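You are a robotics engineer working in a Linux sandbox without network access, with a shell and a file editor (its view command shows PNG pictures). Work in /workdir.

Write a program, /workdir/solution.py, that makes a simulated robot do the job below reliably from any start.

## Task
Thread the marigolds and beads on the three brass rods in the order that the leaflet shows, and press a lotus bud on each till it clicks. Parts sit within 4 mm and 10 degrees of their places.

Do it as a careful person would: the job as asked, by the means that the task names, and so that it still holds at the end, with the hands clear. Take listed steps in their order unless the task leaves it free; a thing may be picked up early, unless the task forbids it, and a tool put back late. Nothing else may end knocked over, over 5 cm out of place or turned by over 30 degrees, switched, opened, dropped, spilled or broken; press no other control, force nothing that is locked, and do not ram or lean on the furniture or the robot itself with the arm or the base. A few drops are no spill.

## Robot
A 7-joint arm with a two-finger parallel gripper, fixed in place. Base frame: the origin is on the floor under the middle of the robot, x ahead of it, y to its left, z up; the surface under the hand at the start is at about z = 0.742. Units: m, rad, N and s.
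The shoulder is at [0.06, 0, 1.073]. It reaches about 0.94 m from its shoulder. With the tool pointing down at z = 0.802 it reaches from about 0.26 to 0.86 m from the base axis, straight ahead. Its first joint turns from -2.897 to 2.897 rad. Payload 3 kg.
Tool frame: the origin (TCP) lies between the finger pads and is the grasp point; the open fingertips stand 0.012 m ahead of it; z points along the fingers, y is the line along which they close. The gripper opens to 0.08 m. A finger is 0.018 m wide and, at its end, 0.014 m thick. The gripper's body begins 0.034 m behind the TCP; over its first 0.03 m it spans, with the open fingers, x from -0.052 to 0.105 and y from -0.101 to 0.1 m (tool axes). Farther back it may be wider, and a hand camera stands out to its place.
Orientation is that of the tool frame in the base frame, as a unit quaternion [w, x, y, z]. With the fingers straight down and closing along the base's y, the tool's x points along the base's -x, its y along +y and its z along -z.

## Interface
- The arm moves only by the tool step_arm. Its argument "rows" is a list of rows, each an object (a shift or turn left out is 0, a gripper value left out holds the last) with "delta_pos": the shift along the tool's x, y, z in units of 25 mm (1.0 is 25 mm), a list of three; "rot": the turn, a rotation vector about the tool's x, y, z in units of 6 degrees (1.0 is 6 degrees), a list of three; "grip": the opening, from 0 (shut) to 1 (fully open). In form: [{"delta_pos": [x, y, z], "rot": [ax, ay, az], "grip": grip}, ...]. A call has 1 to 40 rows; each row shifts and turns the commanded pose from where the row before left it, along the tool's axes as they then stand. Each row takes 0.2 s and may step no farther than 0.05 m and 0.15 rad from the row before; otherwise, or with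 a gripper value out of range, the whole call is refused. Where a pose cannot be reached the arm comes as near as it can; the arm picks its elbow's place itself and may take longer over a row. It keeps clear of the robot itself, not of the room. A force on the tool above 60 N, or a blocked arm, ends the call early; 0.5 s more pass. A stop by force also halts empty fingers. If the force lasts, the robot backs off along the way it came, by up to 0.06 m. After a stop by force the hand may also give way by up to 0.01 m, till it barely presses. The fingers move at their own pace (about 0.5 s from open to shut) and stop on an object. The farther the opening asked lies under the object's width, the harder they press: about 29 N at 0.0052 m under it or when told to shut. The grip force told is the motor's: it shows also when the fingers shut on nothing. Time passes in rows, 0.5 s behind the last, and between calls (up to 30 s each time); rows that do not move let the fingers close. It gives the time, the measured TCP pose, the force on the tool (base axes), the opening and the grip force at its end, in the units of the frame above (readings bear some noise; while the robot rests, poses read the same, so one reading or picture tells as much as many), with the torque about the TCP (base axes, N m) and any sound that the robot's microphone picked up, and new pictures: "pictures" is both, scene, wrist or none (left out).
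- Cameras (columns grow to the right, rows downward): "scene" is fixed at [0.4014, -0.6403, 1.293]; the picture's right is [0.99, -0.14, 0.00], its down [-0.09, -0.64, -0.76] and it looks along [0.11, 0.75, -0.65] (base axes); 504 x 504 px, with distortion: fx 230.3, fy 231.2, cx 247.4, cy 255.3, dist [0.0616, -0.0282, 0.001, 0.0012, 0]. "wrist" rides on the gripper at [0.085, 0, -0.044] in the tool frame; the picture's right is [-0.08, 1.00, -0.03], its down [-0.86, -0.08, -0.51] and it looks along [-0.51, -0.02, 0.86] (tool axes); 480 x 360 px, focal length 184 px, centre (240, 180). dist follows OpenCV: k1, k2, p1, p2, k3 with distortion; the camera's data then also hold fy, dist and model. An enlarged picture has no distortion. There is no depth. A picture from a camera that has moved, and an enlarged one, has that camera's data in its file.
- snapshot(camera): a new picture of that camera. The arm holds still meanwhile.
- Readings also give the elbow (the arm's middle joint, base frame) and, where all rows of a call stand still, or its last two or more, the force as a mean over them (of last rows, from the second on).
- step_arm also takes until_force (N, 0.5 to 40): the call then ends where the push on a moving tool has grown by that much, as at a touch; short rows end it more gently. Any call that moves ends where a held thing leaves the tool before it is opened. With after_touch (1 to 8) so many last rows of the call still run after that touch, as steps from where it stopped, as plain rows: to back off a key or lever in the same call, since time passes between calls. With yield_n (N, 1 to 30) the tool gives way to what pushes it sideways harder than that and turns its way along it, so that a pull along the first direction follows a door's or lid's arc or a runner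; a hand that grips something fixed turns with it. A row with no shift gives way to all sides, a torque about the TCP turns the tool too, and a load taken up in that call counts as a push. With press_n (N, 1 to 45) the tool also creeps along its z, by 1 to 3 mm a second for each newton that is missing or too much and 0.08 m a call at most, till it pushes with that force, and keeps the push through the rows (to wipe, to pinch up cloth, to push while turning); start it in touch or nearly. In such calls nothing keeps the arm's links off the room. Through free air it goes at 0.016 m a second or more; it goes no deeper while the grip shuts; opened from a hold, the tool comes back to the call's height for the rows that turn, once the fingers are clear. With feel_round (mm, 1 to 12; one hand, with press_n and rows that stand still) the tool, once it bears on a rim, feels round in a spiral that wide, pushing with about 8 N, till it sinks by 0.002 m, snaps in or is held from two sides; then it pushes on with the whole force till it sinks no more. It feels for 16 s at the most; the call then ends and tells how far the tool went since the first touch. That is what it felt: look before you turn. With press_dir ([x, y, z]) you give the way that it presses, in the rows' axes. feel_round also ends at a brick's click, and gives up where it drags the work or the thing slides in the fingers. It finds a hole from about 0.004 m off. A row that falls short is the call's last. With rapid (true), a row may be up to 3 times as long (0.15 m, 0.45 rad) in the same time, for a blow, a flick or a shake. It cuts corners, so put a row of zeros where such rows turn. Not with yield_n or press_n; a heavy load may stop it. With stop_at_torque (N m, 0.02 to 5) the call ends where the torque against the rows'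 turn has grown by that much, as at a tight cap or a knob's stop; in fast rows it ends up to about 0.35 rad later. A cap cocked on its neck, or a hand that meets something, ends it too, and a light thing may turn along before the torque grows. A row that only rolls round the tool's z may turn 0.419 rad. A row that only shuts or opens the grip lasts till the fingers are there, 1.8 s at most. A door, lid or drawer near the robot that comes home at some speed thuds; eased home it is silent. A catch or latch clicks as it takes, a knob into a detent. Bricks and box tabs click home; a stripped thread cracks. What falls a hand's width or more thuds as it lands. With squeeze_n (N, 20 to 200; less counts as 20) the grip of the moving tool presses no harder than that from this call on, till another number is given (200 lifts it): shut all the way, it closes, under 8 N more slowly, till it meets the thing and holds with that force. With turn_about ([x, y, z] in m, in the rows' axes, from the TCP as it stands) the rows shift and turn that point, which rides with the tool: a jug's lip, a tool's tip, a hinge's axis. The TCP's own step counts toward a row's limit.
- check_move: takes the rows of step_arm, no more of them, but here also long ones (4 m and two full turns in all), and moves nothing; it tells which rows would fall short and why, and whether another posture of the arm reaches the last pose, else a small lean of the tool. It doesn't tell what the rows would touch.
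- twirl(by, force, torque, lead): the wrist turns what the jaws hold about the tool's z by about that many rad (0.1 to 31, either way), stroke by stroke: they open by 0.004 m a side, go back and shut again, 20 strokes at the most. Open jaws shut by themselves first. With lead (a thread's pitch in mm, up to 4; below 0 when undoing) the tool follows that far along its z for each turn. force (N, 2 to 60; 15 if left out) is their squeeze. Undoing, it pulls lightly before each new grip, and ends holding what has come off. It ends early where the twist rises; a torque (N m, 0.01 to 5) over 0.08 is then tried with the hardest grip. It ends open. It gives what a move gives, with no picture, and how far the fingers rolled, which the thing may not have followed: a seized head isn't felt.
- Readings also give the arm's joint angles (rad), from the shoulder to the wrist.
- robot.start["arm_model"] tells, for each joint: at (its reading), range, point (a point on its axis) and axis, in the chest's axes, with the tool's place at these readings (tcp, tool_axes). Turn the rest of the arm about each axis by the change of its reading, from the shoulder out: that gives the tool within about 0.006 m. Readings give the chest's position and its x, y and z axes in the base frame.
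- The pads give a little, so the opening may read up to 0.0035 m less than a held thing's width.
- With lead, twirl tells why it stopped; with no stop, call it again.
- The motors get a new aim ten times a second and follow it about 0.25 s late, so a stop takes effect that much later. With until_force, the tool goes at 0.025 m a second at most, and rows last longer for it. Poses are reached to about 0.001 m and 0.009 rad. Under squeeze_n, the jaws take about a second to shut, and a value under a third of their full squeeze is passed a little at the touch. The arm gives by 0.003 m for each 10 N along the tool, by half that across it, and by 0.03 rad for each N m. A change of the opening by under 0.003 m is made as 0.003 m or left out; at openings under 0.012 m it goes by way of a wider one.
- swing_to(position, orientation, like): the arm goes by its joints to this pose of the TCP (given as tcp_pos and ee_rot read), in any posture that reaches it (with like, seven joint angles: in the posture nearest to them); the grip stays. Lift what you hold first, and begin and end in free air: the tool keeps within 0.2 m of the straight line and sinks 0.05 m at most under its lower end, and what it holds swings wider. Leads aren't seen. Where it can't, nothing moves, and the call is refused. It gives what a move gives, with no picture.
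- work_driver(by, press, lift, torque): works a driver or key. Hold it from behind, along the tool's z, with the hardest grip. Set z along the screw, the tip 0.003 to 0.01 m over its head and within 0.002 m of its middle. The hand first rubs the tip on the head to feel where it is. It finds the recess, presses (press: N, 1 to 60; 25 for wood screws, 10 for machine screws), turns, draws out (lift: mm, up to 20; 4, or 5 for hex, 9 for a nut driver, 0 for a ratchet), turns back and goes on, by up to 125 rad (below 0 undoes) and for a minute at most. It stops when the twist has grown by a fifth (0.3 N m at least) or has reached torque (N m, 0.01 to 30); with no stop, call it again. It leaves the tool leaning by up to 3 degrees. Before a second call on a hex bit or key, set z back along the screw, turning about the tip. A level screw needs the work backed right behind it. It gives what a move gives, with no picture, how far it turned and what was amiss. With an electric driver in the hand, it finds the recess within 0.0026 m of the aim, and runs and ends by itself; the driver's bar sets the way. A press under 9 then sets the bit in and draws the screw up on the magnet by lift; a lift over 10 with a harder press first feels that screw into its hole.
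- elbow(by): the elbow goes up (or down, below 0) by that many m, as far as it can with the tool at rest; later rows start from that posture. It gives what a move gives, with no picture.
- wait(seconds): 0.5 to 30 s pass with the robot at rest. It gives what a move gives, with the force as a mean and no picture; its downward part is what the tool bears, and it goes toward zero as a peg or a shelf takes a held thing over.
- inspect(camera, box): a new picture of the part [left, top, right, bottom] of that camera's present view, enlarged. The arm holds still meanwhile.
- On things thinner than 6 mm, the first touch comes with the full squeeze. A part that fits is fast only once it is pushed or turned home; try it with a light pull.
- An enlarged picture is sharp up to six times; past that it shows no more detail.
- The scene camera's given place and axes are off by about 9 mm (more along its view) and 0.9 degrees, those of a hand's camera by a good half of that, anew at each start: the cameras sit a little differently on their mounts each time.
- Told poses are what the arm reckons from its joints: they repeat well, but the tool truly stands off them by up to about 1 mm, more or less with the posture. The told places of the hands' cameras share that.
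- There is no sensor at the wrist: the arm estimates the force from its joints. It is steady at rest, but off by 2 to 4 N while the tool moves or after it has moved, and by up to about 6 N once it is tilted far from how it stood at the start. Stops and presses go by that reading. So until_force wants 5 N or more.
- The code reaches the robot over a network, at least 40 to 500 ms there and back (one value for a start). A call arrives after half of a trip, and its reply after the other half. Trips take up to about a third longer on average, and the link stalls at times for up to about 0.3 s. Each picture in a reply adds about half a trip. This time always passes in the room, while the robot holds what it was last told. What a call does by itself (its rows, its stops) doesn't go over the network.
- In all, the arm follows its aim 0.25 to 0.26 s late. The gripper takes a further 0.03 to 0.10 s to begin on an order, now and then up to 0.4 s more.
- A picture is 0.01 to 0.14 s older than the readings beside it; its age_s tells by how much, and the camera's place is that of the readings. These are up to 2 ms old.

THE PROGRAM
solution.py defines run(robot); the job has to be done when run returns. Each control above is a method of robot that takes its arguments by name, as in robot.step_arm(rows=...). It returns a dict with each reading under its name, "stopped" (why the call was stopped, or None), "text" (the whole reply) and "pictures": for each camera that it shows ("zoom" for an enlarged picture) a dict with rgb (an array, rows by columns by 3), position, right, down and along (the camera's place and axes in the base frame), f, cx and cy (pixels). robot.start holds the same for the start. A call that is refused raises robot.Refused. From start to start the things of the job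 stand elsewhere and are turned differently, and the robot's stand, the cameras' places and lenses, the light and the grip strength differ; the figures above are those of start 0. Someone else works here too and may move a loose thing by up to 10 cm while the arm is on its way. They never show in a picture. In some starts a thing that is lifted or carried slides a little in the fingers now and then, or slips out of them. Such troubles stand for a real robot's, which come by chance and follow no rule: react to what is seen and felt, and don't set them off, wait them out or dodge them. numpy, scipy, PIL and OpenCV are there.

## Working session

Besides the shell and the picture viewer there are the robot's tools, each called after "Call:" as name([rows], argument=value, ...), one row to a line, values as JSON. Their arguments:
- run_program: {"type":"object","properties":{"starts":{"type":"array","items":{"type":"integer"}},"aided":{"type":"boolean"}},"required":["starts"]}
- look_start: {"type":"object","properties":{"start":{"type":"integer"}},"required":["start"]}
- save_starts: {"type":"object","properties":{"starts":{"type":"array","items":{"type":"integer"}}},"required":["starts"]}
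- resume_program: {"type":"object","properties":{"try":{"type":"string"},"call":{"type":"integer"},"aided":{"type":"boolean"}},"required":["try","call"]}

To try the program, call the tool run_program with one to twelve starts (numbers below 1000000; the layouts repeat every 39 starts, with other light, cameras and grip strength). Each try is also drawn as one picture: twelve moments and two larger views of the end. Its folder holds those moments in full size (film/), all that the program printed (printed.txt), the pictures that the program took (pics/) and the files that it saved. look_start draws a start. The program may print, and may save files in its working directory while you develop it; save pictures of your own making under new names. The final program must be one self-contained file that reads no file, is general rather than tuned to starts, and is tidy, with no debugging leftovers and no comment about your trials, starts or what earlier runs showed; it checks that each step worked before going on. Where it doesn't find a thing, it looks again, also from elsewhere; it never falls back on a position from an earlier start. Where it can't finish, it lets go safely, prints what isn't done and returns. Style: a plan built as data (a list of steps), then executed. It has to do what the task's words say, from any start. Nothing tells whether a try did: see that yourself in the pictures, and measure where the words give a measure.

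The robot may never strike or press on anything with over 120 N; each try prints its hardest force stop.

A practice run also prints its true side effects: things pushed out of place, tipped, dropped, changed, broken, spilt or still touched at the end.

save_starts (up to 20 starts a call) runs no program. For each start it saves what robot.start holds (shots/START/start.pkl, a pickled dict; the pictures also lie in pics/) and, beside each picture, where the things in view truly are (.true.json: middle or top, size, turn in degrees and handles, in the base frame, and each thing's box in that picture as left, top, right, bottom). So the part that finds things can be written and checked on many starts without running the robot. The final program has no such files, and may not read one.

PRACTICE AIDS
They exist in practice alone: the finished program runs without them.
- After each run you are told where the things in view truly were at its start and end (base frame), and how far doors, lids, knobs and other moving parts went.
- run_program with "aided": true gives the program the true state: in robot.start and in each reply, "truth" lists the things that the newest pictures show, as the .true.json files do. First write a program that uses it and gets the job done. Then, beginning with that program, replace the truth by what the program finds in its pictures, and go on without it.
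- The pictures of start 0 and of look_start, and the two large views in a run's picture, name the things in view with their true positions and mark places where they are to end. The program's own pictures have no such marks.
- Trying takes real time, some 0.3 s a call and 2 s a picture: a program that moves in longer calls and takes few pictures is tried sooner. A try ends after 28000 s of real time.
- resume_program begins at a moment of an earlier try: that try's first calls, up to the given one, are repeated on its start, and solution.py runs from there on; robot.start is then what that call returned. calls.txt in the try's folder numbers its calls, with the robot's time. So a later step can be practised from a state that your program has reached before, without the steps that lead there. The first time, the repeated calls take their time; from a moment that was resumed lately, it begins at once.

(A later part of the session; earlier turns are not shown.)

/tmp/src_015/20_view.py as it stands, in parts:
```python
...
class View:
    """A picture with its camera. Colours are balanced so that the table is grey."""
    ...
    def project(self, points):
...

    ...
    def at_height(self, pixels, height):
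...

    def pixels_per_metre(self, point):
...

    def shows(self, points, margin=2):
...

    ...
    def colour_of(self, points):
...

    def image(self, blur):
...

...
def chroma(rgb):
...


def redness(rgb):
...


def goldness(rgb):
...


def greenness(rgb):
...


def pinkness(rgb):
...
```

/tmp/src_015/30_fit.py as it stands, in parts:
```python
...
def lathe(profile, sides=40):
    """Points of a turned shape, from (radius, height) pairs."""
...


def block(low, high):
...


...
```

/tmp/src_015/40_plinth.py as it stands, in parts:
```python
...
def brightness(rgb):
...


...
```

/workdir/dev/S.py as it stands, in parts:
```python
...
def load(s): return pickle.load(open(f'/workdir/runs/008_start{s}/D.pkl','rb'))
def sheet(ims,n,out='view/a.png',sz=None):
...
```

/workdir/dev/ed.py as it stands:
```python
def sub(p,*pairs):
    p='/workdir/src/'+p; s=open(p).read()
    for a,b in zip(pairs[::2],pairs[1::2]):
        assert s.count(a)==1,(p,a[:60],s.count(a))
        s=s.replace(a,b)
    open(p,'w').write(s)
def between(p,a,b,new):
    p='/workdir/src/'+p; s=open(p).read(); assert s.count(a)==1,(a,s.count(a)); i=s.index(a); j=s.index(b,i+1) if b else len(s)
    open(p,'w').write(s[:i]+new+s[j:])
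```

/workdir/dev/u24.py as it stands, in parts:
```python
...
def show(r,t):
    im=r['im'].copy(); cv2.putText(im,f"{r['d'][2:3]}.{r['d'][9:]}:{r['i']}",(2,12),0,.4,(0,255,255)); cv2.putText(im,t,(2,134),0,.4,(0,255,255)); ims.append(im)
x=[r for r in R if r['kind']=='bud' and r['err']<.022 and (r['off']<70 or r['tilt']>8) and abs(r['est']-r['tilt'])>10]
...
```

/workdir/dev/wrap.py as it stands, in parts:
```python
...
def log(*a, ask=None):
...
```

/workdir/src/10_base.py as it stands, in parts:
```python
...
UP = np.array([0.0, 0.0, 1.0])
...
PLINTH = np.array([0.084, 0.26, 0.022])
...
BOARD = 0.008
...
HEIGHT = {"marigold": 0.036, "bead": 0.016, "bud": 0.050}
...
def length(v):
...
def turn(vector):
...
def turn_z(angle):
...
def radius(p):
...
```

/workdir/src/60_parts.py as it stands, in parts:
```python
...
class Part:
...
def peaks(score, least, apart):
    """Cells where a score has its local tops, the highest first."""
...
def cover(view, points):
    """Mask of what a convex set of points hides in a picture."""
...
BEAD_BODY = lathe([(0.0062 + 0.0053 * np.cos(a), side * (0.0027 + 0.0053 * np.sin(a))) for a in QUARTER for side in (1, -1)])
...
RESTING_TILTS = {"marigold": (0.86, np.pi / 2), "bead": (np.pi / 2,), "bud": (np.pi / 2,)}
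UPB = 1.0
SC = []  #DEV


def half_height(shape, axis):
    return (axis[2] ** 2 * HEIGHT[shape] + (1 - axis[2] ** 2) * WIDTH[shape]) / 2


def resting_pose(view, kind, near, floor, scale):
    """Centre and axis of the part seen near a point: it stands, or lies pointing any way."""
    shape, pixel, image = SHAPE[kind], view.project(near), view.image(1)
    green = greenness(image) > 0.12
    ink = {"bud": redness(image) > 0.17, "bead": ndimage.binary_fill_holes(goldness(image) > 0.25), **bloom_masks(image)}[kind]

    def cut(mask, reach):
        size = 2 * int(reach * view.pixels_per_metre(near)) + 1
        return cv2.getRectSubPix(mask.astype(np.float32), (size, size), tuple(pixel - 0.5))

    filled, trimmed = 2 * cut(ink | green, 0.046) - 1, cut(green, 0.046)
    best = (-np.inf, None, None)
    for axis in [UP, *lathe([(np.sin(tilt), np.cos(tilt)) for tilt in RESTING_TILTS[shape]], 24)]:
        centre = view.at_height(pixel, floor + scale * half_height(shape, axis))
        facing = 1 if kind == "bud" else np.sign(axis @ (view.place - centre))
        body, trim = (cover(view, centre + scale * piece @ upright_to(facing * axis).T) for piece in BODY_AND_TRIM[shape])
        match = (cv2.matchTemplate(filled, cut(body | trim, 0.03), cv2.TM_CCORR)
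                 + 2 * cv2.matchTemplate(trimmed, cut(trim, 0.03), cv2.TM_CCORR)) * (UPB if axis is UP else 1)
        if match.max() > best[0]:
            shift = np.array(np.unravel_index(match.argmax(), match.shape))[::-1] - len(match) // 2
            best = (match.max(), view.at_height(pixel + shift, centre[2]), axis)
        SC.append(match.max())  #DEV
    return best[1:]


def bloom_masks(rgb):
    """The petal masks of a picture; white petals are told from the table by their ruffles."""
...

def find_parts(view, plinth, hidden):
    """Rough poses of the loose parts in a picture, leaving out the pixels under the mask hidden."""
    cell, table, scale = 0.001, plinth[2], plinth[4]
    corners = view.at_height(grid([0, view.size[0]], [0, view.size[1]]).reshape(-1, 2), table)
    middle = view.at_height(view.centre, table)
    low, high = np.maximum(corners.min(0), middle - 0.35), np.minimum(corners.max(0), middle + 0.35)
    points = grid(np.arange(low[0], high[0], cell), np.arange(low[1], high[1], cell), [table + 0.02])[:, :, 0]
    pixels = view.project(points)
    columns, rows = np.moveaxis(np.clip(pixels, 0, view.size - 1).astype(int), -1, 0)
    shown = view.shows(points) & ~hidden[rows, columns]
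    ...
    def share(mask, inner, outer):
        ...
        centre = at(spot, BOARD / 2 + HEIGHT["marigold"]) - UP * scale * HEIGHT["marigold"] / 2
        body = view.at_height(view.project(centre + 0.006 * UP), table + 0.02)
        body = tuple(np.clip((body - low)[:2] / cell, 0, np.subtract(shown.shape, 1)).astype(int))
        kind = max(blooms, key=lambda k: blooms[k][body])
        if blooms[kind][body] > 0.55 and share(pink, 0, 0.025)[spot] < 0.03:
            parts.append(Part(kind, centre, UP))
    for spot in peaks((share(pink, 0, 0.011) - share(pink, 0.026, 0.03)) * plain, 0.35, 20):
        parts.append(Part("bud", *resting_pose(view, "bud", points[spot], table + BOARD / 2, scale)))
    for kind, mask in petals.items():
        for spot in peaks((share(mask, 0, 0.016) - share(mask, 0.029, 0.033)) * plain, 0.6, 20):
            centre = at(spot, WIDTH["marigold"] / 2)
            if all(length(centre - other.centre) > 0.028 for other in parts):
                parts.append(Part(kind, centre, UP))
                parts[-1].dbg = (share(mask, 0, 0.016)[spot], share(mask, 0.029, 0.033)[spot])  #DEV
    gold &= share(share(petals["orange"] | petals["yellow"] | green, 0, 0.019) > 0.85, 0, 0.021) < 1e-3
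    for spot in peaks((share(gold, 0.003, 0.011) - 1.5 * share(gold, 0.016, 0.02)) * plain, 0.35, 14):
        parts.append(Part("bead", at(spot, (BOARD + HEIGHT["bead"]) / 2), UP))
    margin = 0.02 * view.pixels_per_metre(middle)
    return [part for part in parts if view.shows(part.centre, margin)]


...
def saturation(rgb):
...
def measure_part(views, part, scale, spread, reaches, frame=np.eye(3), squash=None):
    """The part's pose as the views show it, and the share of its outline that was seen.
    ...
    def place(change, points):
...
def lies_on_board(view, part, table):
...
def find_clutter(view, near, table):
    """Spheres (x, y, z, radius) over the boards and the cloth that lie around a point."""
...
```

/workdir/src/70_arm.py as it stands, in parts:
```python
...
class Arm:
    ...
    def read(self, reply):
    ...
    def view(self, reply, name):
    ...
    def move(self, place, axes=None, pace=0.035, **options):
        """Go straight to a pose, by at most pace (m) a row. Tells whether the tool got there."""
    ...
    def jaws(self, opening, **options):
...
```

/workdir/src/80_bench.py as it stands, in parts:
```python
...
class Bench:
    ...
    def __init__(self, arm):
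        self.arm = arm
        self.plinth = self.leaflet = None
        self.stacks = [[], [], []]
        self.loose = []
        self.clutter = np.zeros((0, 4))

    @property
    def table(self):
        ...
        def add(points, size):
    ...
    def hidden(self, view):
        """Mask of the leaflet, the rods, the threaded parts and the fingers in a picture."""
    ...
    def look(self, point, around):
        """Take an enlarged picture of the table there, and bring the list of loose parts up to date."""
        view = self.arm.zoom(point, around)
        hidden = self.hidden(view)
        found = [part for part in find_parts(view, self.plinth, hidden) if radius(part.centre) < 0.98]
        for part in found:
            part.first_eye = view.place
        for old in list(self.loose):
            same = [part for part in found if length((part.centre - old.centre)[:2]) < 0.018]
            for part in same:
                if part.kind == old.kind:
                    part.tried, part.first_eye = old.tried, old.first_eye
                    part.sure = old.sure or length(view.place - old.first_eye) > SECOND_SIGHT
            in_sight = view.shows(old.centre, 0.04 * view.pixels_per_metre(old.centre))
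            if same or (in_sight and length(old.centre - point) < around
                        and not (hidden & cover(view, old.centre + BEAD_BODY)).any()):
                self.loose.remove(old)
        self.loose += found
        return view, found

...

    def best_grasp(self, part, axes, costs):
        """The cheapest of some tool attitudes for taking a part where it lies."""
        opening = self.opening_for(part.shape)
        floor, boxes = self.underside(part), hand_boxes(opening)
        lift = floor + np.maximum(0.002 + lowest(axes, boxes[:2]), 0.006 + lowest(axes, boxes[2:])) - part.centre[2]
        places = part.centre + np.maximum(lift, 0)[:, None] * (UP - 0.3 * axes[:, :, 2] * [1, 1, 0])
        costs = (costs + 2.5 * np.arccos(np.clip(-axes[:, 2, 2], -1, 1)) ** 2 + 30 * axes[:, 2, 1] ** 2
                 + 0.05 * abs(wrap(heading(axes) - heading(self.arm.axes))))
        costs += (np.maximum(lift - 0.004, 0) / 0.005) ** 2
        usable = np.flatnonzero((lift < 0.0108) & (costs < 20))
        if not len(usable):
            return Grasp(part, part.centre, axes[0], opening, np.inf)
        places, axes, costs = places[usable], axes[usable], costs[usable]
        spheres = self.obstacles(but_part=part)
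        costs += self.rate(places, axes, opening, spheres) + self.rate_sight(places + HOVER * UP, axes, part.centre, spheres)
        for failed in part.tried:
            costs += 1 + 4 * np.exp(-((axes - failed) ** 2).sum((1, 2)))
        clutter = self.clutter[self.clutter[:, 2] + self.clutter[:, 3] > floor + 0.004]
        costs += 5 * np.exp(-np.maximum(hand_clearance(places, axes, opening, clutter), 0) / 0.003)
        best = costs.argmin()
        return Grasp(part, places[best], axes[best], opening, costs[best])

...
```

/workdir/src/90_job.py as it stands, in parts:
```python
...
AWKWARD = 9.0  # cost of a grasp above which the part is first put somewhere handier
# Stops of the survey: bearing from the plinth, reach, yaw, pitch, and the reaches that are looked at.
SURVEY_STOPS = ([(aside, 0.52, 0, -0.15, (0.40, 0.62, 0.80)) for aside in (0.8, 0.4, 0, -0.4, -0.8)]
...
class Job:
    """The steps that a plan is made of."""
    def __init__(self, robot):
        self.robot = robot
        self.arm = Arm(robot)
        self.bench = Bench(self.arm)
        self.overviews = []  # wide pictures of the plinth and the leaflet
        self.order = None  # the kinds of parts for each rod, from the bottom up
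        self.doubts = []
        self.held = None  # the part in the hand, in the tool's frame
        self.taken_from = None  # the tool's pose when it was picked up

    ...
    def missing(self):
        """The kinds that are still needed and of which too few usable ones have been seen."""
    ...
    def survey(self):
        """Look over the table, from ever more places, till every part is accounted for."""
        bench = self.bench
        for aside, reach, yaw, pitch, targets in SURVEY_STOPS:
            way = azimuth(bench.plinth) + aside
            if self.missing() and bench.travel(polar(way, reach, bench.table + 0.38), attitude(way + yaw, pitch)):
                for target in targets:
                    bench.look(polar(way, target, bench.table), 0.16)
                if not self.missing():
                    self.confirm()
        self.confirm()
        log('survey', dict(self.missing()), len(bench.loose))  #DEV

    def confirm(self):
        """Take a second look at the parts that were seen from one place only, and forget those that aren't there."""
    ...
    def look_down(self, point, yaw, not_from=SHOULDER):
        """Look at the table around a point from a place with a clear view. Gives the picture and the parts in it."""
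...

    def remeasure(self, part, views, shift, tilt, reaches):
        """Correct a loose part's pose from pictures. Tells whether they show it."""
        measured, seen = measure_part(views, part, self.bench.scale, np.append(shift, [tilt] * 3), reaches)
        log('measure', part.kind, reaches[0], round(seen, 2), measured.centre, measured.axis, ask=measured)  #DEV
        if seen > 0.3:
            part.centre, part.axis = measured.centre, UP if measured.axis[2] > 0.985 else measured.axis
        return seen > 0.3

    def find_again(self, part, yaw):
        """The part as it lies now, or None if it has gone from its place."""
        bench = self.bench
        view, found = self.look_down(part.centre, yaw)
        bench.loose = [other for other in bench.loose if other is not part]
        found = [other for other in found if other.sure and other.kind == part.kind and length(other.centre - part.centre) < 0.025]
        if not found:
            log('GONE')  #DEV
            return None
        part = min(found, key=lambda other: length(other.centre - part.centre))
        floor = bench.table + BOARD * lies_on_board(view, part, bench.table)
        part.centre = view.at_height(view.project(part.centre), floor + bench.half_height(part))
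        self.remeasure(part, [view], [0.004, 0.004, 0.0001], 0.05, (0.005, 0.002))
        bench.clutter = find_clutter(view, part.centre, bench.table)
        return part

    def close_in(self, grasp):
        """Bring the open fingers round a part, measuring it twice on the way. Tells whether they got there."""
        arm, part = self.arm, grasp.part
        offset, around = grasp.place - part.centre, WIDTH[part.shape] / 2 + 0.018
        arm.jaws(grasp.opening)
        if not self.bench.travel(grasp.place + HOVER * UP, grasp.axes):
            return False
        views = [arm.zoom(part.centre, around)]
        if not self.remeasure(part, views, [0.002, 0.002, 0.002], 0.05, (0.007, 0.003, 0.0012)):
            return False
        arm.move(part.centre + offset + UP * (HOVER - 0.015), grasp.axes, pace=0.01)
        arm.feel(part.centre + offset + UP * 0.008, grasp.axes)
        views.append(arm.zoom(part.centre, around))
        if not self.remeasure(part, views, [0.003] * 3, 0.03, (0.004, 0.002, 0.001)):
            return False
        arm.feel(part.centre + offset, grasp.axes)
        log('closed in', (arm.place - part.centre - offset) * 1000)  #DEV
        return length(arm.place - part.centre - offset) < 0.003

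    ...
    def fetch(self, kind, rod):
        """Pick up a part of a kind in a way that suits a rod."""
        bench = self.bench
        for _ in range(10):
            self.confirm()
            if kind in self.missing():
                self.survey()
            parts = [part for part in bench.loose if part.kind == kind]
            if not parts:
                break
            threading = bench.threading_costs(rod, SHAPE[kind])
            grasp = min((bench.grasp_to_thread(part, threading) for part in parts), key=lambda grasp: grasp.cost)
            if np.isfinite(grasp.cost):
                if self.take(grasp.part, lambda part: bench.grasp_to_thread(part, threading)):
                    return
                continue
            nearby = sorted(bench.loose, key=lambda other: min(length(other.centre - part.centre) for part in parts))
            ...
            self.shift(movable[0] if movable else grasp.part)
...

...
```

View /workdir/view/a.png

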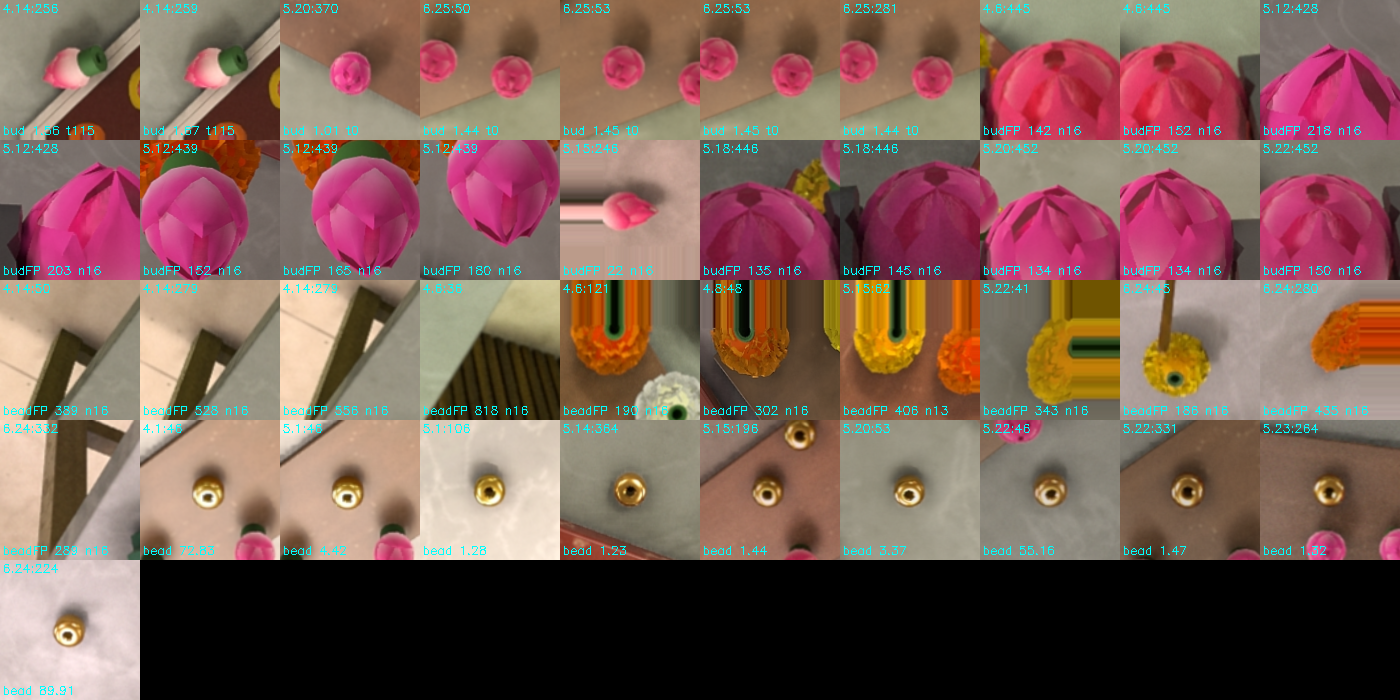

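```bash
cd /workdir/dev; cat > u25.py <<'E'
from S import *
import collections
D=pickle.load(open('/tmp/looks.pkl','rb')); A=collections.defaultdict(lambda:collections.defaultdict(list))
for d,i,vd,h,pl in D:
    v=View.__new__(View); v.__dict__=vd
    for t in v.truth:
        c=np.array(t['centre'])
        if not v.shows(c,50) or c[2]>pl[2]+.05 or c[2]<.7: continue
        if t['name']=='lotus bud' and t['tilt']<8 and c[2]>pl[2]+.028:
            ring=np.median(v.colour_of(np.append(c[:2],pl[2]+.008)+lathe([(.025,0)])),0)
            body=np.median(v.colour_of(c+lathe([(.007,.005)])),0)
            A[d]['board'].append([redness(ring),goldness(ring),saturation(ring),chroma(ring)[1]-chroma(ring)[2]]); A[d]['bud'].append([redness(body),chroma(body)[1]-chroma(body)[2]])
        if t['name']=='lotus bud' and t['tilt']>80:
            im=v.image(1)[cover(v,c+block([-.025]*3,[.025]*3))]
            A[d]['lying'].append([np.sort(redness(im))[-200],np.sort(greenness(im))[-100]])
    A[d]['white']=[v.white]
for d,a in A.items(): print(d,*[f"{k} {np.median(x,0).round(2)}" for k,x in sorted(a.items())])
E
python u25.py
```

```text
014_start1 board [0.07 0.08 0.24 0.08] bud [ 0.59 -0.28] lying [0.46 0.37] white [1.09 1.   0.91]
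014_start14 board [0.09 0.1  0.31 0.1 ] bud [ 0.64 -0.21] lying [0.48 0.29] white [1.07 1.03 0.9 ]
014_start2 board [0.12 0.1  0.35 0.1 ] bud [ 0.67 -0.23] lying [0.64 0.32] white [1.1  1.02 0.87]
014_start21 board [0.05 0.12 0.32 0.12] bud [ 0.69 -0.29] lying [0.56 0.36] white [1.11 0.99 0.9 ]
014_start6 board [0.15 0.06 0.32 0.06] bud [ 0.68 -0.2 ] lying [0.65 0.36] white [1.04 1.07 0.89]
014_start8 board [-0.03  0.15  0.29  0.15] bud [ 0.61 -0.23] lying [0.58 0.35] white [1.07 0.99 0.94]
015_start1 board [0.06 0.09 0.23 0.09] bud [ 0.59 -0.27] lying [0.52 0.37] white [1.09 1.   0.91]
015_start10 board [0.07 0.1  0.29 0.1 ] bud [ 0.64 -0.28] lying [0.48 0.35] white [1.11 1.02 0.88]
015_start12 board [0.03 0.13 0.31 0.13] bud [ 0.67 -0.37] lying [0.64 0.34] white [1.08 0.99 0.94]
015_start13 board [0.09 0.09 0.28 0.09] bud [ 0.7  -0.31] lying [0.63 0.36] white [1.18 0.97 0.85]
015_start14 board [0.15 0.05 0.26 0.05] bud [ 0.64 -0.21] lying [0.54 0.3 ] white [1.07 1.03 0.9 ]
015_start15 board [0.12 0.06 0.23 0.06] bud [ 0.66 -0.28] lying [0.64 0.3 ] white [1.18 0.97 0.85]
015_start16 board [0.04 0.14 0.33 0.14] bud [ 0.67 -0.22] lying [0.54 0.34] white [1.12 1.04 0.83]
015_start18 board [0.12 0.07 0.25 0.07] bud [ 0.63 -0.33] lying [0.61 0.31] white [1.04 1.02 0.94]
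015_start20 board [ 0.18 -0.01  0.19 -0.01] bud [ 0.68 -0.37] lying [0.54 0.3 ] white [1.08 1.04 0.89]
015_start22 board [0.14 0.09 0.31 0.09] bud [ 0.63 -0.29] lying [0.6  0.31] white [1.06 1.02 0.92]
015_start23 board [0.15 0.07 0.3  0.07] bud [ 0.64 -0.33] lying [0.58 0.29] white [1.05 1.02 0.93]
015_start9 board [0.05 0.12 0.28 0.12] bud [ 0.6  -0.19] lying [0.52 0.36] white [1.16 0.99 0.84]
016_start24 board [0.09 0.08 0.27 0.08] bud [ 0.63 -0.22] lying [0.6 0.3] white [1.07 0.98 0.95]
016_start25 board [0.22 0.01 0.25 0.01] bud [ 0.65 -0.31] lying [0.62 0.25] white [1.09 1.08 0.83]
```

```bash
cd /workdir/dev; python - <<'E'
from ed import *
sub('60_parts.py','''    ink = {"bud": redness(image) > 0.17, "bead": ndimage.binary_fill_holes(goldness(image) > 0.25), **bloom_masks(image)}[kind]
''','''    around = view.colour_of(near + lathe([(0.022, 0)]))
    shiny = (goldness(image) > np.median(goldness(around)) + 0.1) | (brightness(image) > np.percentile(brightness(around), 80) + 0.1)
    ink = {"bud": pinkness(image) > 0.25, "bead": ndimage.binary_fill_holes(shiny), **bloom_masks(image)}[kind]
''')
E
cat > u26.py <<'E'
from S import *
from multiprocessing import Pool
cv2.setNumThreads(1)
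D=pickle.load(open('/tmp/looks.pkl','rb'))
def one(k):
    d,i,vd,h,pl=D[k]; v=View.__new__(View); v.__dict__=vd; out=[]; rng=np.random.default_rng(k)
    for t in v.truth:
        kind={'gilt bead':'bead','lotus bud':'bud'}.get(t['name']); c=np.array(t['centre'])
        if not kind or not v.shows(c,40) or not pl[2]<c[2]<pl[2]+(.02 if kind=='bead' else .04) or (h&cover(v,c+BEAD_BODY)).any(): continue
        if length(v.project(c)-v.size/2)>70 and not 8<t['tilt']<172: continue
        p=Part(kind,c+rng.normal(0,.002,3),UP); floor=pl[2]+BOARD*lies_on_board(v,p,pl[2])
        SC.clear(); c2,a=resting_pose(v,kind,p.centre,floor,pl[4])
        up=Part(kind,v.at_height(v.project(p.centre),floor+pl[4]*half_height(kind,UP)),UP)
        seen=[measure_part([v],q,pl[4],[.004,.004,.0001,.05,.05,.05],(.005,.002))[1] for q in(up,Part(kind,c2,a))]
        u,w=v.project(c); hh=int(.04*v.pixels_per_metre(c))
        out.append(dict(d=d,i=i,kind=kind,err2=length((c2-c)[:2]),tilt=t['tilt'],est=np.degrees(np.arccos(a[2])),ratio=max(SC[1:])/max(SC[0],1),seen=seen,im=cv2.resize(cv2.getRectSubPix(v.raw,(2*hh,2*hh),(u,w)),(140,140))))
    return out
with Pool(2) as P: R=sum(P.map(one,range(len(D))),[])
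pickle.dump(R,open('/tmp/det2.pkl','wb'))
q=[0,5,50,95,100]
for kind in('bead','bud'):
    for tilted in(0,1):
        x=[r for r in R if r['kind']==kind and (8<r['tilt']<172)==tilted]
        print(kind,tilted,len(x),'ratio',np.percentile([r['ratio'] for r in x],q).round(2),'err2',np.percentile([r['err2']*1000 for r in x],[50,95,100]).round(1),'seen up',np.percentile([r['seen'][0] for r in x],q).round(2),'seen best',np.percentile([r['seen'][1] for r in x],q).round(2))
E
time python u26.py
```

```text
bead 0 169 ratio [0.87 0.88 0.91 0.97 1.05] err2 [ 0.9 20.1 27.5] seen up [0.11 0.26 0.74 0.89 0.96] seen best [0.   0.16 0.78 0.91 0.99]
bead 1 15 ratio [1.05 1.06 1.12 1.22 1.23] err2 [1.4 2.3 2.6] seen up [0.12 0.16 0.36 0.46 0.47] seen best [0.4  0.5  0.62 0.78 0.79]
bud 0 84 ratio [0.48 0.5  0.56 0.81 0.89] err2 [0.8 2.7 7. ] seen up [0.18 0.33 0.5  0.73 0.83] seen best [0.23 0.32 0.53 0.76 0.79]
bud 1 124 ratio [ 1.27  1.58  2.17  3.38 26.11] err2 [1.2 3.5 5. ] seen up [0.01 0.13 0.31 0.52 0.62] seen best [0.49 0.55 0.66 0.81 0.97]
real	0m21.402s
user	0m38.249s
sys	0m1.292s
```

```bash
cd /workdir/dev; python - <<'E'
from S import *
R=pickle.load(open('/tmp/det2.pkl','rb')); ims=[]
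def show(r,t):
    im=r['im'].copy(); cv2.putText(im,f"{r['d'][2:3]}.{r['d'][9:]}:{r['i']}",(2,12),0,.4,(0,255,255)); cv2.putText(im,t,(2,134),0,.4,(0,255,255)); ims.append(im)
for r in sorted(R,key=lambda r:-r['ratio']):
    if r['kind']=='bead' and not 8<r['tilt']<172 and (r['ratio']>.98 or r['seen'][0]<.3): show(r,f"{r['ratio']:.2f} {r['seen'][0]:.2f} {r['seen'][1]:.2f} {r['err2']*1000:.0f}")
sheet(ims[:20],10)
E
```

```text
(no output)
```

View /workdir/view/a.png

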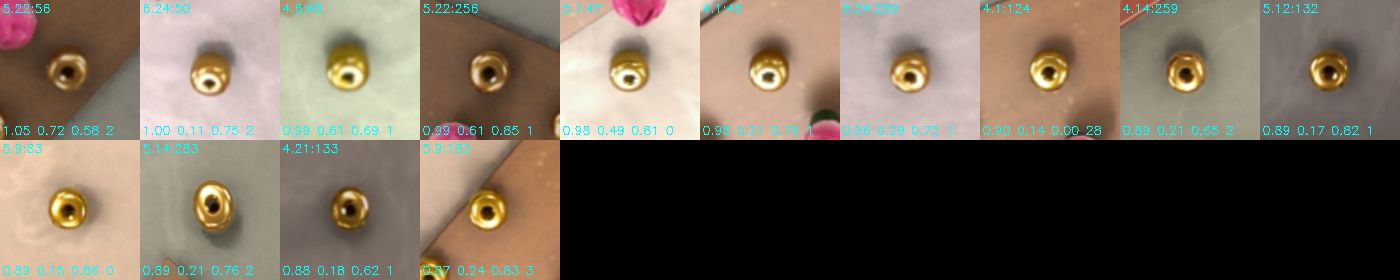

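```bash
cd /workdir/dev; python - <<'E'
from ed import *
sub('60_parts.py','''UPB = 1.0
SC = []  #DEV
''','','(UPB if axis is UP else 1)','(1.04 if axis is UP else 1)','''        SC.append(match.max())  #DEV
''','','''                parts[-1].dbg = (share(mask, 0, 0.016)[spot], share(mask, 0.029, 0.033)[spot])  #DEV
''','','''    for kind, mask in petals.items():
        for spot in peaks((share(mask, 0, 0.016) - share(mask, 0.029, 0.033)) * plain, 0.6, 20):''',
'''    for kind in sorted(fallen & set(petals)):
        for spot in peaks((share(petals[kind], 0, 0.016) - share(petals[kind], 0.029, 0.033)) * plain, 0.85, 20):''',
'''def find_parts(view, plinth, hidden):
    """Rough poses of the loose parts in a picture, leaving out the pixels under the mask hidden."""''',
'''def find_parts(view, plinth, hidden, fallen):
    """Rough poses of the loose parts in a picture, leaving out the pixels under the mask hidden.

    Marigolds are found by their eyelets; those of the kinds that may have fallen also by their petals alone.
    """''')
sub('80_bench.py','''find_parts(view, self.plinth, hidden) if radius(part.centre) < 0.98]''','''find_parts(view, self.plinth, hidden, self.fallen) if 0.2 < radius(part.centre) < 0.98]''',
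'''        self.loose = []
''','''        self.loose = []
        self.fallen = set()  # kinds of which one may lie on its side
''','''                    part.tried, part.first_eye = old.tried, old.first_eye
''','''                    part.tried, part.first_eye = old.tried, old.first_eye
                    part.axis = part.axis if part.kind == "bud" else old.axis
''')
between('80_bench.py','    def half_height','    def best_grasp','''    def floor_under(self, part, view):
        """The height of what a part lies on: the plinth, a board or the table."""
        if (abs((part.centre - self.plinth[:3]) @ turn_z(self.plinth[3]))[:2] < self.scale * PLINTH[:2] / 2).all():
            return self.table + self.scale * PLINTH[2]
        return self.table + BOARD * lies_on_board(view, part, self.table)

    def underside(self, part):
        return max(self.table, part.centre[2] - self.scale * half_height(part.shape, part.axis))

''')
between('90_job.py','    def remeasure','    def close_in','''    def remeasure(self, part, views, shift, tilt, reaches):
        """Correct a loose part's pose from pictures, if they show it. Gives the share of its outline that they show."""
        measured, seen = measure_part(views, part, self.bench.scale, np.append(shift, [tilt] * 3), reaches)
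        log('measure', part.kind, reaches[0], round(seen, 2), measured.centre, measured.axis, ask=measured)  #DEV
        if seen > RECOGNISED:
            part.centre, part.axis = measured.centre, UP if measured.axis[2] > 0.985 else measured.axis
        return seen

    def find_again(self, part, yaw):
        """The part as it lies now, or None if it has gone from its place."""
        bench = self.bench
        view, found = self.look_down(part.centre, yaw)
        bench.loose = [other for other in bench.loose if other is not part]
        found = [other for other in found if other.sure and other.kind == part.kind and length(other.centre - part.centre) < 0.025]
        if not found:
            log('GONE')  #DEV
            return None
        part = found[0]
        floor = bench.floor_under(part, view)
        poses = [Part(part.kind, *resting_pose(view, part.kind, part.centre, floor, bench.scale))]
        if part.kind != "bud":
            centre = view.at_height(view.project(part.centre), floor + bench.scale * HEIGHT[part.shape] / 2)
            poses = [Part(part.kind, centre, UP)] + [pose for pose in poses if pose.axis is not UP]
        best = max(poses, key=lambda pose: self.remeasure(pose, [view], [0.004, 0.004, 0.0001], 0.05, (0.005, 0.002)))
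        part.centre, part.axis = best.centre, best.axis
        bench.clutter = find_clutter(view, part.centre, bench.table)
        return part

''')
sub('90_job.py','''        if not self.remeasure(part, views, [0.002, 0.002, 0.002], 0.05, (0.007, 0.003, 0.0012)):''','''        if self.remeasure(part, views, [0.002] * 3, 0.05, (0.007, 0.003, 0.0012)) <= RECOGNISED:''',
'''        if not self.remeasure(part, views, [0.003] * 3, 0.03, (0.004, 0.002, 0.001)):''','''        if self.remeasure(part, views, [0.003] * 3, 0.03, (0.004, 0.002, 0.001)) <= RECOGNISED:''',
'''        if seen > 0.3:
            self.held = now''','''        if seen > RECOGNISED:
            self.held = now''',
'''# Stops of the survey''','''RECOGNISED = 0.3  # share of a part's outline that has to be seen for a measurement to count
# Stops of the survey''',
'''            self.held = None
            self.arm.jaws(0.04)''','''            self.bench.fallen.add(self.held.kind)
            self.held = None
            self.arm.jaws(0.04)''',
'''        self.confirm()
        log('survey\'''','''        self.confirm()
        bench.fallen |= set(self.missing())
        log('survey\'''',
'''            if kind in self.missing():
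                self.survey()
            parts''','''            for _ in range(2):
                if kind in self.missing():
                    self.survey()
            parts''')
E
cat > /workdir/dev/slip.py <<'E'
_approach=Job.approach
_rng=np.random.default_rng(5)
def _ap(job,rod):
    if _rng.random()<.4:
        arm=job.arm; log('SLIP',job.held.kind)
        arm.move(arm.place,arm.axes@turn([0,_rng.uniform(.3,.6),0]))
        arm.read(job.robot.step_arm(rows=[dict(grip=1)]*3+[dict(grip=0)]*5))
    return _approach(job,rod)
Job.approach=_ap
IN_HAND=()
E
cd /workdir; dev/mk.sh "$(cat dev/slip.py)"
```

```text
1700 solution.py
```

Call:
run_program(starts=[14,24,25,27], aided=true)

```text
start 14: the program ran to its end; ended at 4469 s after 3654 calls; force stops 0; side effects: ms bead21 on the floor; picture: runs/017_start14/film.png
truly, at the start (base frame, m): spire plinth middle [0.63, 0.314, 0.842], turned -67.0 degrees; silk marigold middle [0.405, 0.53, 0.771], turned 65.0 degrees; gilt bead middle [0.885, 0.27, 0.754], turned -156.0 degrees; silk marigold middle [0.612, 0.552, 0.764], turned -136.0 degrees; gilt bead middle [0.937, 0.022, 0.754], turned -107.0 degrees; silk marigold middle [0.491, 0.455, 0.771], turned 168.0 degrees; gilt bead middle [0.813, 0.087, 0.762], turned -119.0 degrees; silk marigold middle [0.471, 0.567, 0.771], turned -40.0 degrees; gilt bead middle [0.774, 0.138, 0.762], turned -135.0 degrees; silk marigold middle [0.399, 0.251, 0.764], turned -79.0 degrees; silk marigold middle [0.56, 0.514, 0.771], turned 126.0 degrees; gilt bead middle [0.7, 0.356, 0.754], turned 115.0 degrees; silk marigold middle [0.244, 0.494, 0.764], turned -34.0 degrees; lotus bud middle [0.813, 0.157, 0.779], turned -105.0 degrees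; lotus bud middle [0.86, 0.121, 0.779], turned -87.0 degrees; lotus bud middle [0.805, 0.3, 0.76], turned 120.0 degrees
truly, at the end (base frame, m): spire plinth middle [0.63, 0.311, 0.842], turned -67.0 degrees; silk marigold middle [0.665, 0.231, 0.786], turned 154.0 degrees; silk marigold middle [0.665, 0.23, 0.838], turned 63.0 degrees; silk marigold middle [0.595, 0.393, 0.838], turned 122.0 degrees; silk marigold middle [0.63, 0.311, 0.854], turned -144.0 degrees; silk marigold middle [0.595, 0.393, 0.786], turned -83.0 degrees; silk marigold middle [0.542, 0.502, 0.771], turned 170.0 degrees; silk marigold middle [0.629, 0.31, 0.802], turned 7.0 degrees; lotus bud middle [0.813, 0.157, 0.779], turned -105.0 degrees; lotus bud middle [0.86, 0.121, 0.779], turned -87.0 degrees; lotus bud middle [0.631, -0.04, 0.76], turned 6.0 degrees
The spires are not finished: no bead part could be picked up. Steps not done: [('thread', 'bead', 1), ('thread', 'orange', 1), ('cap', 0), ('cap', 2), ('cap', 1)]

start 24: the program ran to its end; ended at 1898 s after 1964 calls; force stops 0; side effects: ms bead14 on the floor; picture: runs/017_start24/film.png
truly, at the start (base frame, m): spire plinth middle [0.601, 0.302, 0.834], turned -48.0 degrees; silk marigold middle [0.41, 0.53, 0.765], turned -88.0 degrees; gilt bead middle [0.895, 0.091, 0.747], turned -104.0 degrees; silk marigold middle [0.533, 0.479, 0.765], turned -167.0 degrees; gilt bead middle [0.666, -0.099, 0.747], turned -124.0 degrees; silk marigold middle [0.479, 0.585, 0.765], turned 47.0 degrees; gilt bead middle [0.74, 0.061, 0.756], turned 84.0 degrees; silk marigold middle [0.48, 0.443, 0.765], turned 104.0 degrees; gilt bead middle [0.693, 0.059, 0.756], turned -3.0 degrees; silk marigold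 middle [0.603, 0.586, 0.757], turned 105.0 degrees; silk marigold middle [0.403, 0.71, 0.765], turned -57.0 degrees; gilt bead middle [0.776, 0.211, 0.747], turned 101.0 degrees; silk marigold middle [0.711, 0.377, 0.757], turned -52.0 degrees; lotus bud middle [0.735, 0.136, 0.772], turned -123.0 degrees; lotus bud middle [0.787, 0.068, 0.772], turned -39.0 degrees; lotus bud middle [0.547, 0.151, 0.753], turned -45.0 degrees
truly, at the end (base frame, m): 
The spires are not finished: no bead part could be picked up. Steps not done: [('thread', 'bead', 2), ('thread', 'yellow', 0), ('thread', 'bead', 1), ('thread', 'yellow', 2), ('thread', 'white', 1), ('thread', 'bead', 1), ('thread', 'orange', 1), ('cap', 0), ('cap', 2), ('cap', 1)]

start 25: the program ran to its end; ended at 1116 s after 926 calls; force stops 0; side effects: none; picture: runs/017_start25/film.png
truly, at the start (base frame, m): spire plinth middle [0.511, 0.011, 0.834], turned -84.0 degrees; silk marigold middle [0.566, 0.285, 0.765], turned -144.0 degrees; gilt bead middle [0.694, -0.119, 0.747], turned -119.0 degrees; silk marigold middle [0.665, 0.277, 0.757], turned 101.0 degrees; gilt bead middle [0.646, -0.065, 0.747], turned 62.0 degrees; silk marigold middle [0.468, 0.191, 0.765], turned -84.0 degrees; gilt bead middle [0.506, -0.291, 0.755], turned -50.0 degrees; silk marigold middle [0.571, 0.221, 0.765], turned -94.0 degrees; gilt bead middle [0.504, -0.217, 0.755], turned 1.0 degrees; silk marigold middle [0.394, 0.546, 0.757], turned -3.0 degrees; silk marigold middle [0.453, 0.272, 0.765], turned 21.0 degrees; gilt bead middle [0.369, -0.223, 0.747], turned 100.0 degrees; silk marigold middle [0.573, 0.395, 0.757], turned -48.0 degrees; lotus bud middle [0.594, -0.207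, 0.771], turned -149.0 degrees; lotus bud middle [0.568, -0.254, 0.771], turned 82.0 degrees; lotus bud middle [0.634, -0.372, 0.753], turned 9.0 degrees
truly, at the end (base frame, m): spire plinth middle [0.511, 0.01, 0.834], turned -85.0 degrees; silk marigold middle [0.566, 0.284, 0.765], turned -144.0 degrees; silk marigold middle [0.502, 0.096, 0.83], turned 49.0 degrees; gilt bead middle [0.587, -0.114, 0.749], turned 129.0 degrees; silk marigold middle [0.52, -0.076, 0.83], turned -117.0 degrees; silk marigold middle [0.647, 0.234, 0.762], turned -54.0 degrees; silk marigold middle [0.503, 0.096, 0.779], turned -13.0 degrees; silk marigold middle [0.52, -0.077, 0.779], turned -149.0 degrees; gilt bead middle [0.512, 0.01, 0.82], turned 76.0 degrees; silk marigold middle [0.51, 0.009, 0.794], turned -19.0 degrees; lotus bud middle [0.594, -0.207, 0.771], turned -149.0 degrees; lotus bud middle [0.568, -0.254, 0.771], turned 82.0 degrees; lotus bud middle [0.634, -0.372, 0.753], turned 9.0 degrees; marigold spire leaflet middle [0.829, 0.025, 0.872], turned -81.0 degrees; marigold board middle [0.497, 0.32, 0.743], turned -75.0 degrees
The spires are not finished: no white part could be picked up. Steps not done: [('thread', 'white', 1), ('thread', 'bead', 1), ('thread', 'orange', 1), ('cap', 0), ('cap', 2), ('cap', 1)]

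start 27: the program ran to its end; ended at 1428 s after 1294 calls; force stops 0; side effects: ms bead21 on the floor; picture: runs/017_start27/film.png
truly, at the start (base frame, m): spire plinth middle [0.603, 0.337, 0.836], turned -53.0 degrees; silk marigold middle [0.41, 0.589, 0.771], turned -42.0 degrees; gilt bead middle [0.741, 0.342, 0.754], turned 71.0 degrees; silk marigold middle [0.39, 0.31, 0.763], turned 30.0 degrees; gilt bead middle [0.924, 0.104, 0.754], turned -95.0 degrees; silk marigold middle [0.516, 0.483, 0.771], turned -150.0 degrees; gilt bead middle [0.791, 0.077, 0.762], turned -114.0 degrees; silk marigold middle [0.428, 0.467, 0.771], turned -37.0 degrees; gilt bead middle [0.741, 0.158, 0.762], turned 132.0 degrees; silk marigold middle [0.274, 0.642, 0.763], turned 138.0 degrees; silk marigold middle [0.486, 0.59, 0.771], turned -178.0 degrees; gilt bead middle [0.732, 0.429, 0.754], turned 102.0 degrees; silk marigold middle [0.407, 0.74, 0.771], turned -142.0 degrees; lotus bud middle [0.804, 0.197, 0.778], turned 23.0 degrees; lotus bud middle [0.83, 0.135, 0.778], turned -170.0 degrees; lotus bud middle [0.833, -0.062, 0.76], turned 121.0 degrees
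truly, at the end (base frame, m): spire plinth middle [0.602, 0.339, 0.836], turned -53.0 degrees; silk marigold middle [0.425, 0.543, 0.775], turned 178.0 degrees; gilt bead middle [0.652, 0.273, 0.809], turned 77.0 degrees; silk marigold middle [0.601, 0.338, 0.799], turned 84.0 degrees; silk marigold middle [0.651, 0.272, 0.833], turned -51.0 degrees; silk marigold middle [0.601, 0.339, 0.848], turned -148.0 degrees; silk marigold middle [0.553, 0.406, 0.784], turned 102.0 degrees; silk marigold middle [0.652, 0.272, 0.784], turned -25.0 degrees; silk marigold middle [0.552, 0.405, 0.833], turned 156.0 degrees; lotus bud middle [0.845, 0.232, 0.76], turned -125.0 degrees; lotus bud middle [0.83, 0.135, 0.778], turned -170.0 degrees; lotus bud middle [0.833, -0.062, 0.76], turned 121.0 degrees
The spires are not finished: no bead part could be picked up. Steps not done: [('thread', 'bead', 1), ('thread', 'orange', 1), ('cap', 0), ('cap', 2), ('cap', 1)]
```

```bash
cd /workdir; for s in 14 24 25 27; do echo == $s; grep -E 'SLIP|GONE|SHIFT|REFUSED|CRASH|LOOK|survey|STEP|confirm|engage' runs/017_start$s/log.txt | awk '{k=$3; if(k=="confirm")k="c"; if(k=="SLIP")k="SLIP-"$4"@"$1; if(k=="STEP")k="\n"$1" "$5; if(k=="survey")k="survey"$4"@"$1; if(k==p){n++}else{printf "%s%s ",p,(n>1?"x"n:""); p=k;n=1}}END{print p,n}' | cut -c1-330; done; grep confirm runs/017_start14/log.txt | sed -n '60,85p' | cut -c1-100
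```

```text
== 14
 
0  
28  
34  cx18 survey{}@105 
105  SHIFTx3 
171 'orange', engage 
196 'bead', engage 
221 'orange', engage 
246 'bead', SLIP-bead@259 LOOKx3 cx33 survey{'bead':@423 cx33 survey{'bead':@551 SLIP-bead@563 LOOKx3 cx33 survey{'bead':@728 cx33 survey{'bead':@856 SLIP-bead@868 LOOKx3 cx33 survey{'bead':@1033 cx33 survey{'bead':@1161 engage 
1185 'yellow', GONE c engage 
1221 'bead', cx33 survey{'bead':@1350 cx33 survey{}@1478 cx65 survey{'bead':@1684 cx48 survey{'bead':@1842 SLIP-bead@1854 LOOKx3 cx33 survey{'bead':@2019 cx33 survey{'bead':@2147 engage 
2174 'yellow', engage 
2200 'bead', cx33 survey{'bead':@2329 REFUSED cx33 survey{'bead':@2458 engage 
2485 'yellow', SLIP-yellow@2498 LOOKx3 cx33 survey{'bead':@2663 engage 
2697 'white', SLIP-white@2710 LOOKx3 cx33 survey{'bead':@2873 SLIP-white@2892 LOOKx3 cx32 survey{'bead':@3053 cx34 survey{'bead':@3183 SLIP-white@3205 LOOKx3 cx33 survey{'bead':@3368 engage 
3395 'bead', cx33 survey{'bead':@3524 cx33 survey{'bead':@3652 1
== 24
 
0  
28  
34  cx5 survey{}@60 
60  
60 'orange', engage 
84 'bead', engage 
109 'orange', engage 
134 'bead', SLIP-bead@147 LOOKx3 cx2 survey{}@203 SLIP-bead@215 LOOKx3 cx2 survey{'yellow':@317 SLIP-bead@329 LOOKx3 engage 
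390 'yellow', cx2 engage 
419 'bead', cx2 survey{'bead':@486 cx2 survey{'bead':@552 SLIP-bead@564 LOOKx3 cx3 survey{'bead':@668 cx2 survey{'bead':@734 cx2 survey{'bead':@802 cx3 survey{'bead':@870 SHIFT cx3 survey{'bead':@959 cx3 survey{'bead':@1027 SHIFT cx3 survey{'bead':@1097 cx3 survey{'bead':@1165 SHIFT c survey{'bead':@1231 cx2 survey{'bead':@1297 
== 25
 
0  
29  
35  cx4 survey{}@59 
59  
59 'orange', engage 
83 'bead', engage 
108 'orange', engage 
133 'bead', SLIP-bead@153 LOOKx3 cx2 survey{}@205 SLIP-bead@217 LOOKx3 c survey{}@275 SLIP-bead@287 LOOKx3 c survey{}@345 engage 
369 'yellow', engage 
394 'bead', SLIP-bead@407 LOOKx3 c survey{}@461 engage 
485 'yellow', engagex2 
515 'bead', engage 
543 'yellow', SLIP-yellow@556 LOOKx3 c survey{}@598 engagex2 
630 'white', SLIP-white@643 LOOKx3 c survey{}@688 SLIP-white@700 LOOKx3 c survey{}@745 c survey{}@803 GONE c survey{}@822 GONE c survey{}@861 c survey{}@919 1
== 27
 
0  
28  
34  cx6 survey{}@62 
62  
62 'orange', engage 
86 'bead', c survey{}@139 engage 
163 'orange', SLIP-orange@176 LOOKx3 c survey{}@249 SLIP-orange@261 LOOKx3 c survey{}@334 SLIP-orange@346 LOOKx3 c survey{}@420 engage 
451 'bead', engage 
476 'yellow', SLIP-yellow@489 LOOKx3 cx2 survey{}@563 engage 
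587 'bead', engage 
614 'yellow', engage 
639 'bead', SLIP-bead@653 LOOKx3 c survey{}@703 engage 
730 'yellow', SLIP-yellow@743 LOOKx3 c survey{}@789 SLIP-yellow@801 LOOKx3 c survey{}@871 SLIP-yellow@883 LOOKx3 cx2 survey{}@927 engage 
951 'white', SLIP-white@964 LOOKx3 c survey{}@1009 engage 
1036 'bead', SHIFT SLIP-bead@1070 LOOKx3 c survey{}@1123 SLIP-bead@1135 LOOKx3 survey{'bead':@1232 survey{'bead':@1294 1
461 566s confirm bead [0.8487, -0.5015, 0.758] []
463 569s confirm bead [0.7671, -0.4203, 0.758] []
465 572s confirm bead [0.7971, -0.4865, 0.758] []
467 575s confirm bead [0.7639, -0.4263, 0.758] []
469 578s confirm bead [0.7934, -0.4919, 0.758] []
471 582s confirm bead [0.7613, -0.4293, 0.758] []
473 585s confirm bead [0.793, -0.492, 0.758] []
475 588s confirm bead [0.7617, -0.4298, 0.758] []
515 624s confirm bead [0.6783, -0.2397, 0.758] []
521 629s confirm bead [0.6269, -0.3628, 0.758] []
523 632s confirm bead [0.7339, -0.4012, 0.758] []
525 636s confirm bead [0.7969, -0.4868, 0.758] []
527 639s confirm bead [0.7626, -0.427, 0.758] []
529 642s confirm bead [0.794, -0.4907, 0.758] []
531 645s confirm bead [0.7623, -0.4285, 0.758] []
533 648s confirm bead [0.7933, -0.4912, 0.758] []
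535 651s confirm bead [0.7611, -0.4291, 0.758] []
537 654s confirm bead [0.7941, -0.4909, 0.758] []
539 658s confirm bead [0.7618, -0.4291, 0.758] []
541 661s confirm bead [0.7889, -0.3912, 0.758] [True]
543 664s confirm bead [0.8254, -0.4183, 0.758] []
545 667s confirm bead [0.8072, -0.472, 0.758] []
547 670s confirm bead [0.7679, -0.4194, 0.758] []
549 673s confirm bead [0.798, -0.4852, 0.758] []
551 676s confirm bead [0.7633, -0.4257, 0.758] []
622 748s confirm bead [0.7066, -0.2912, 0.758] []
```

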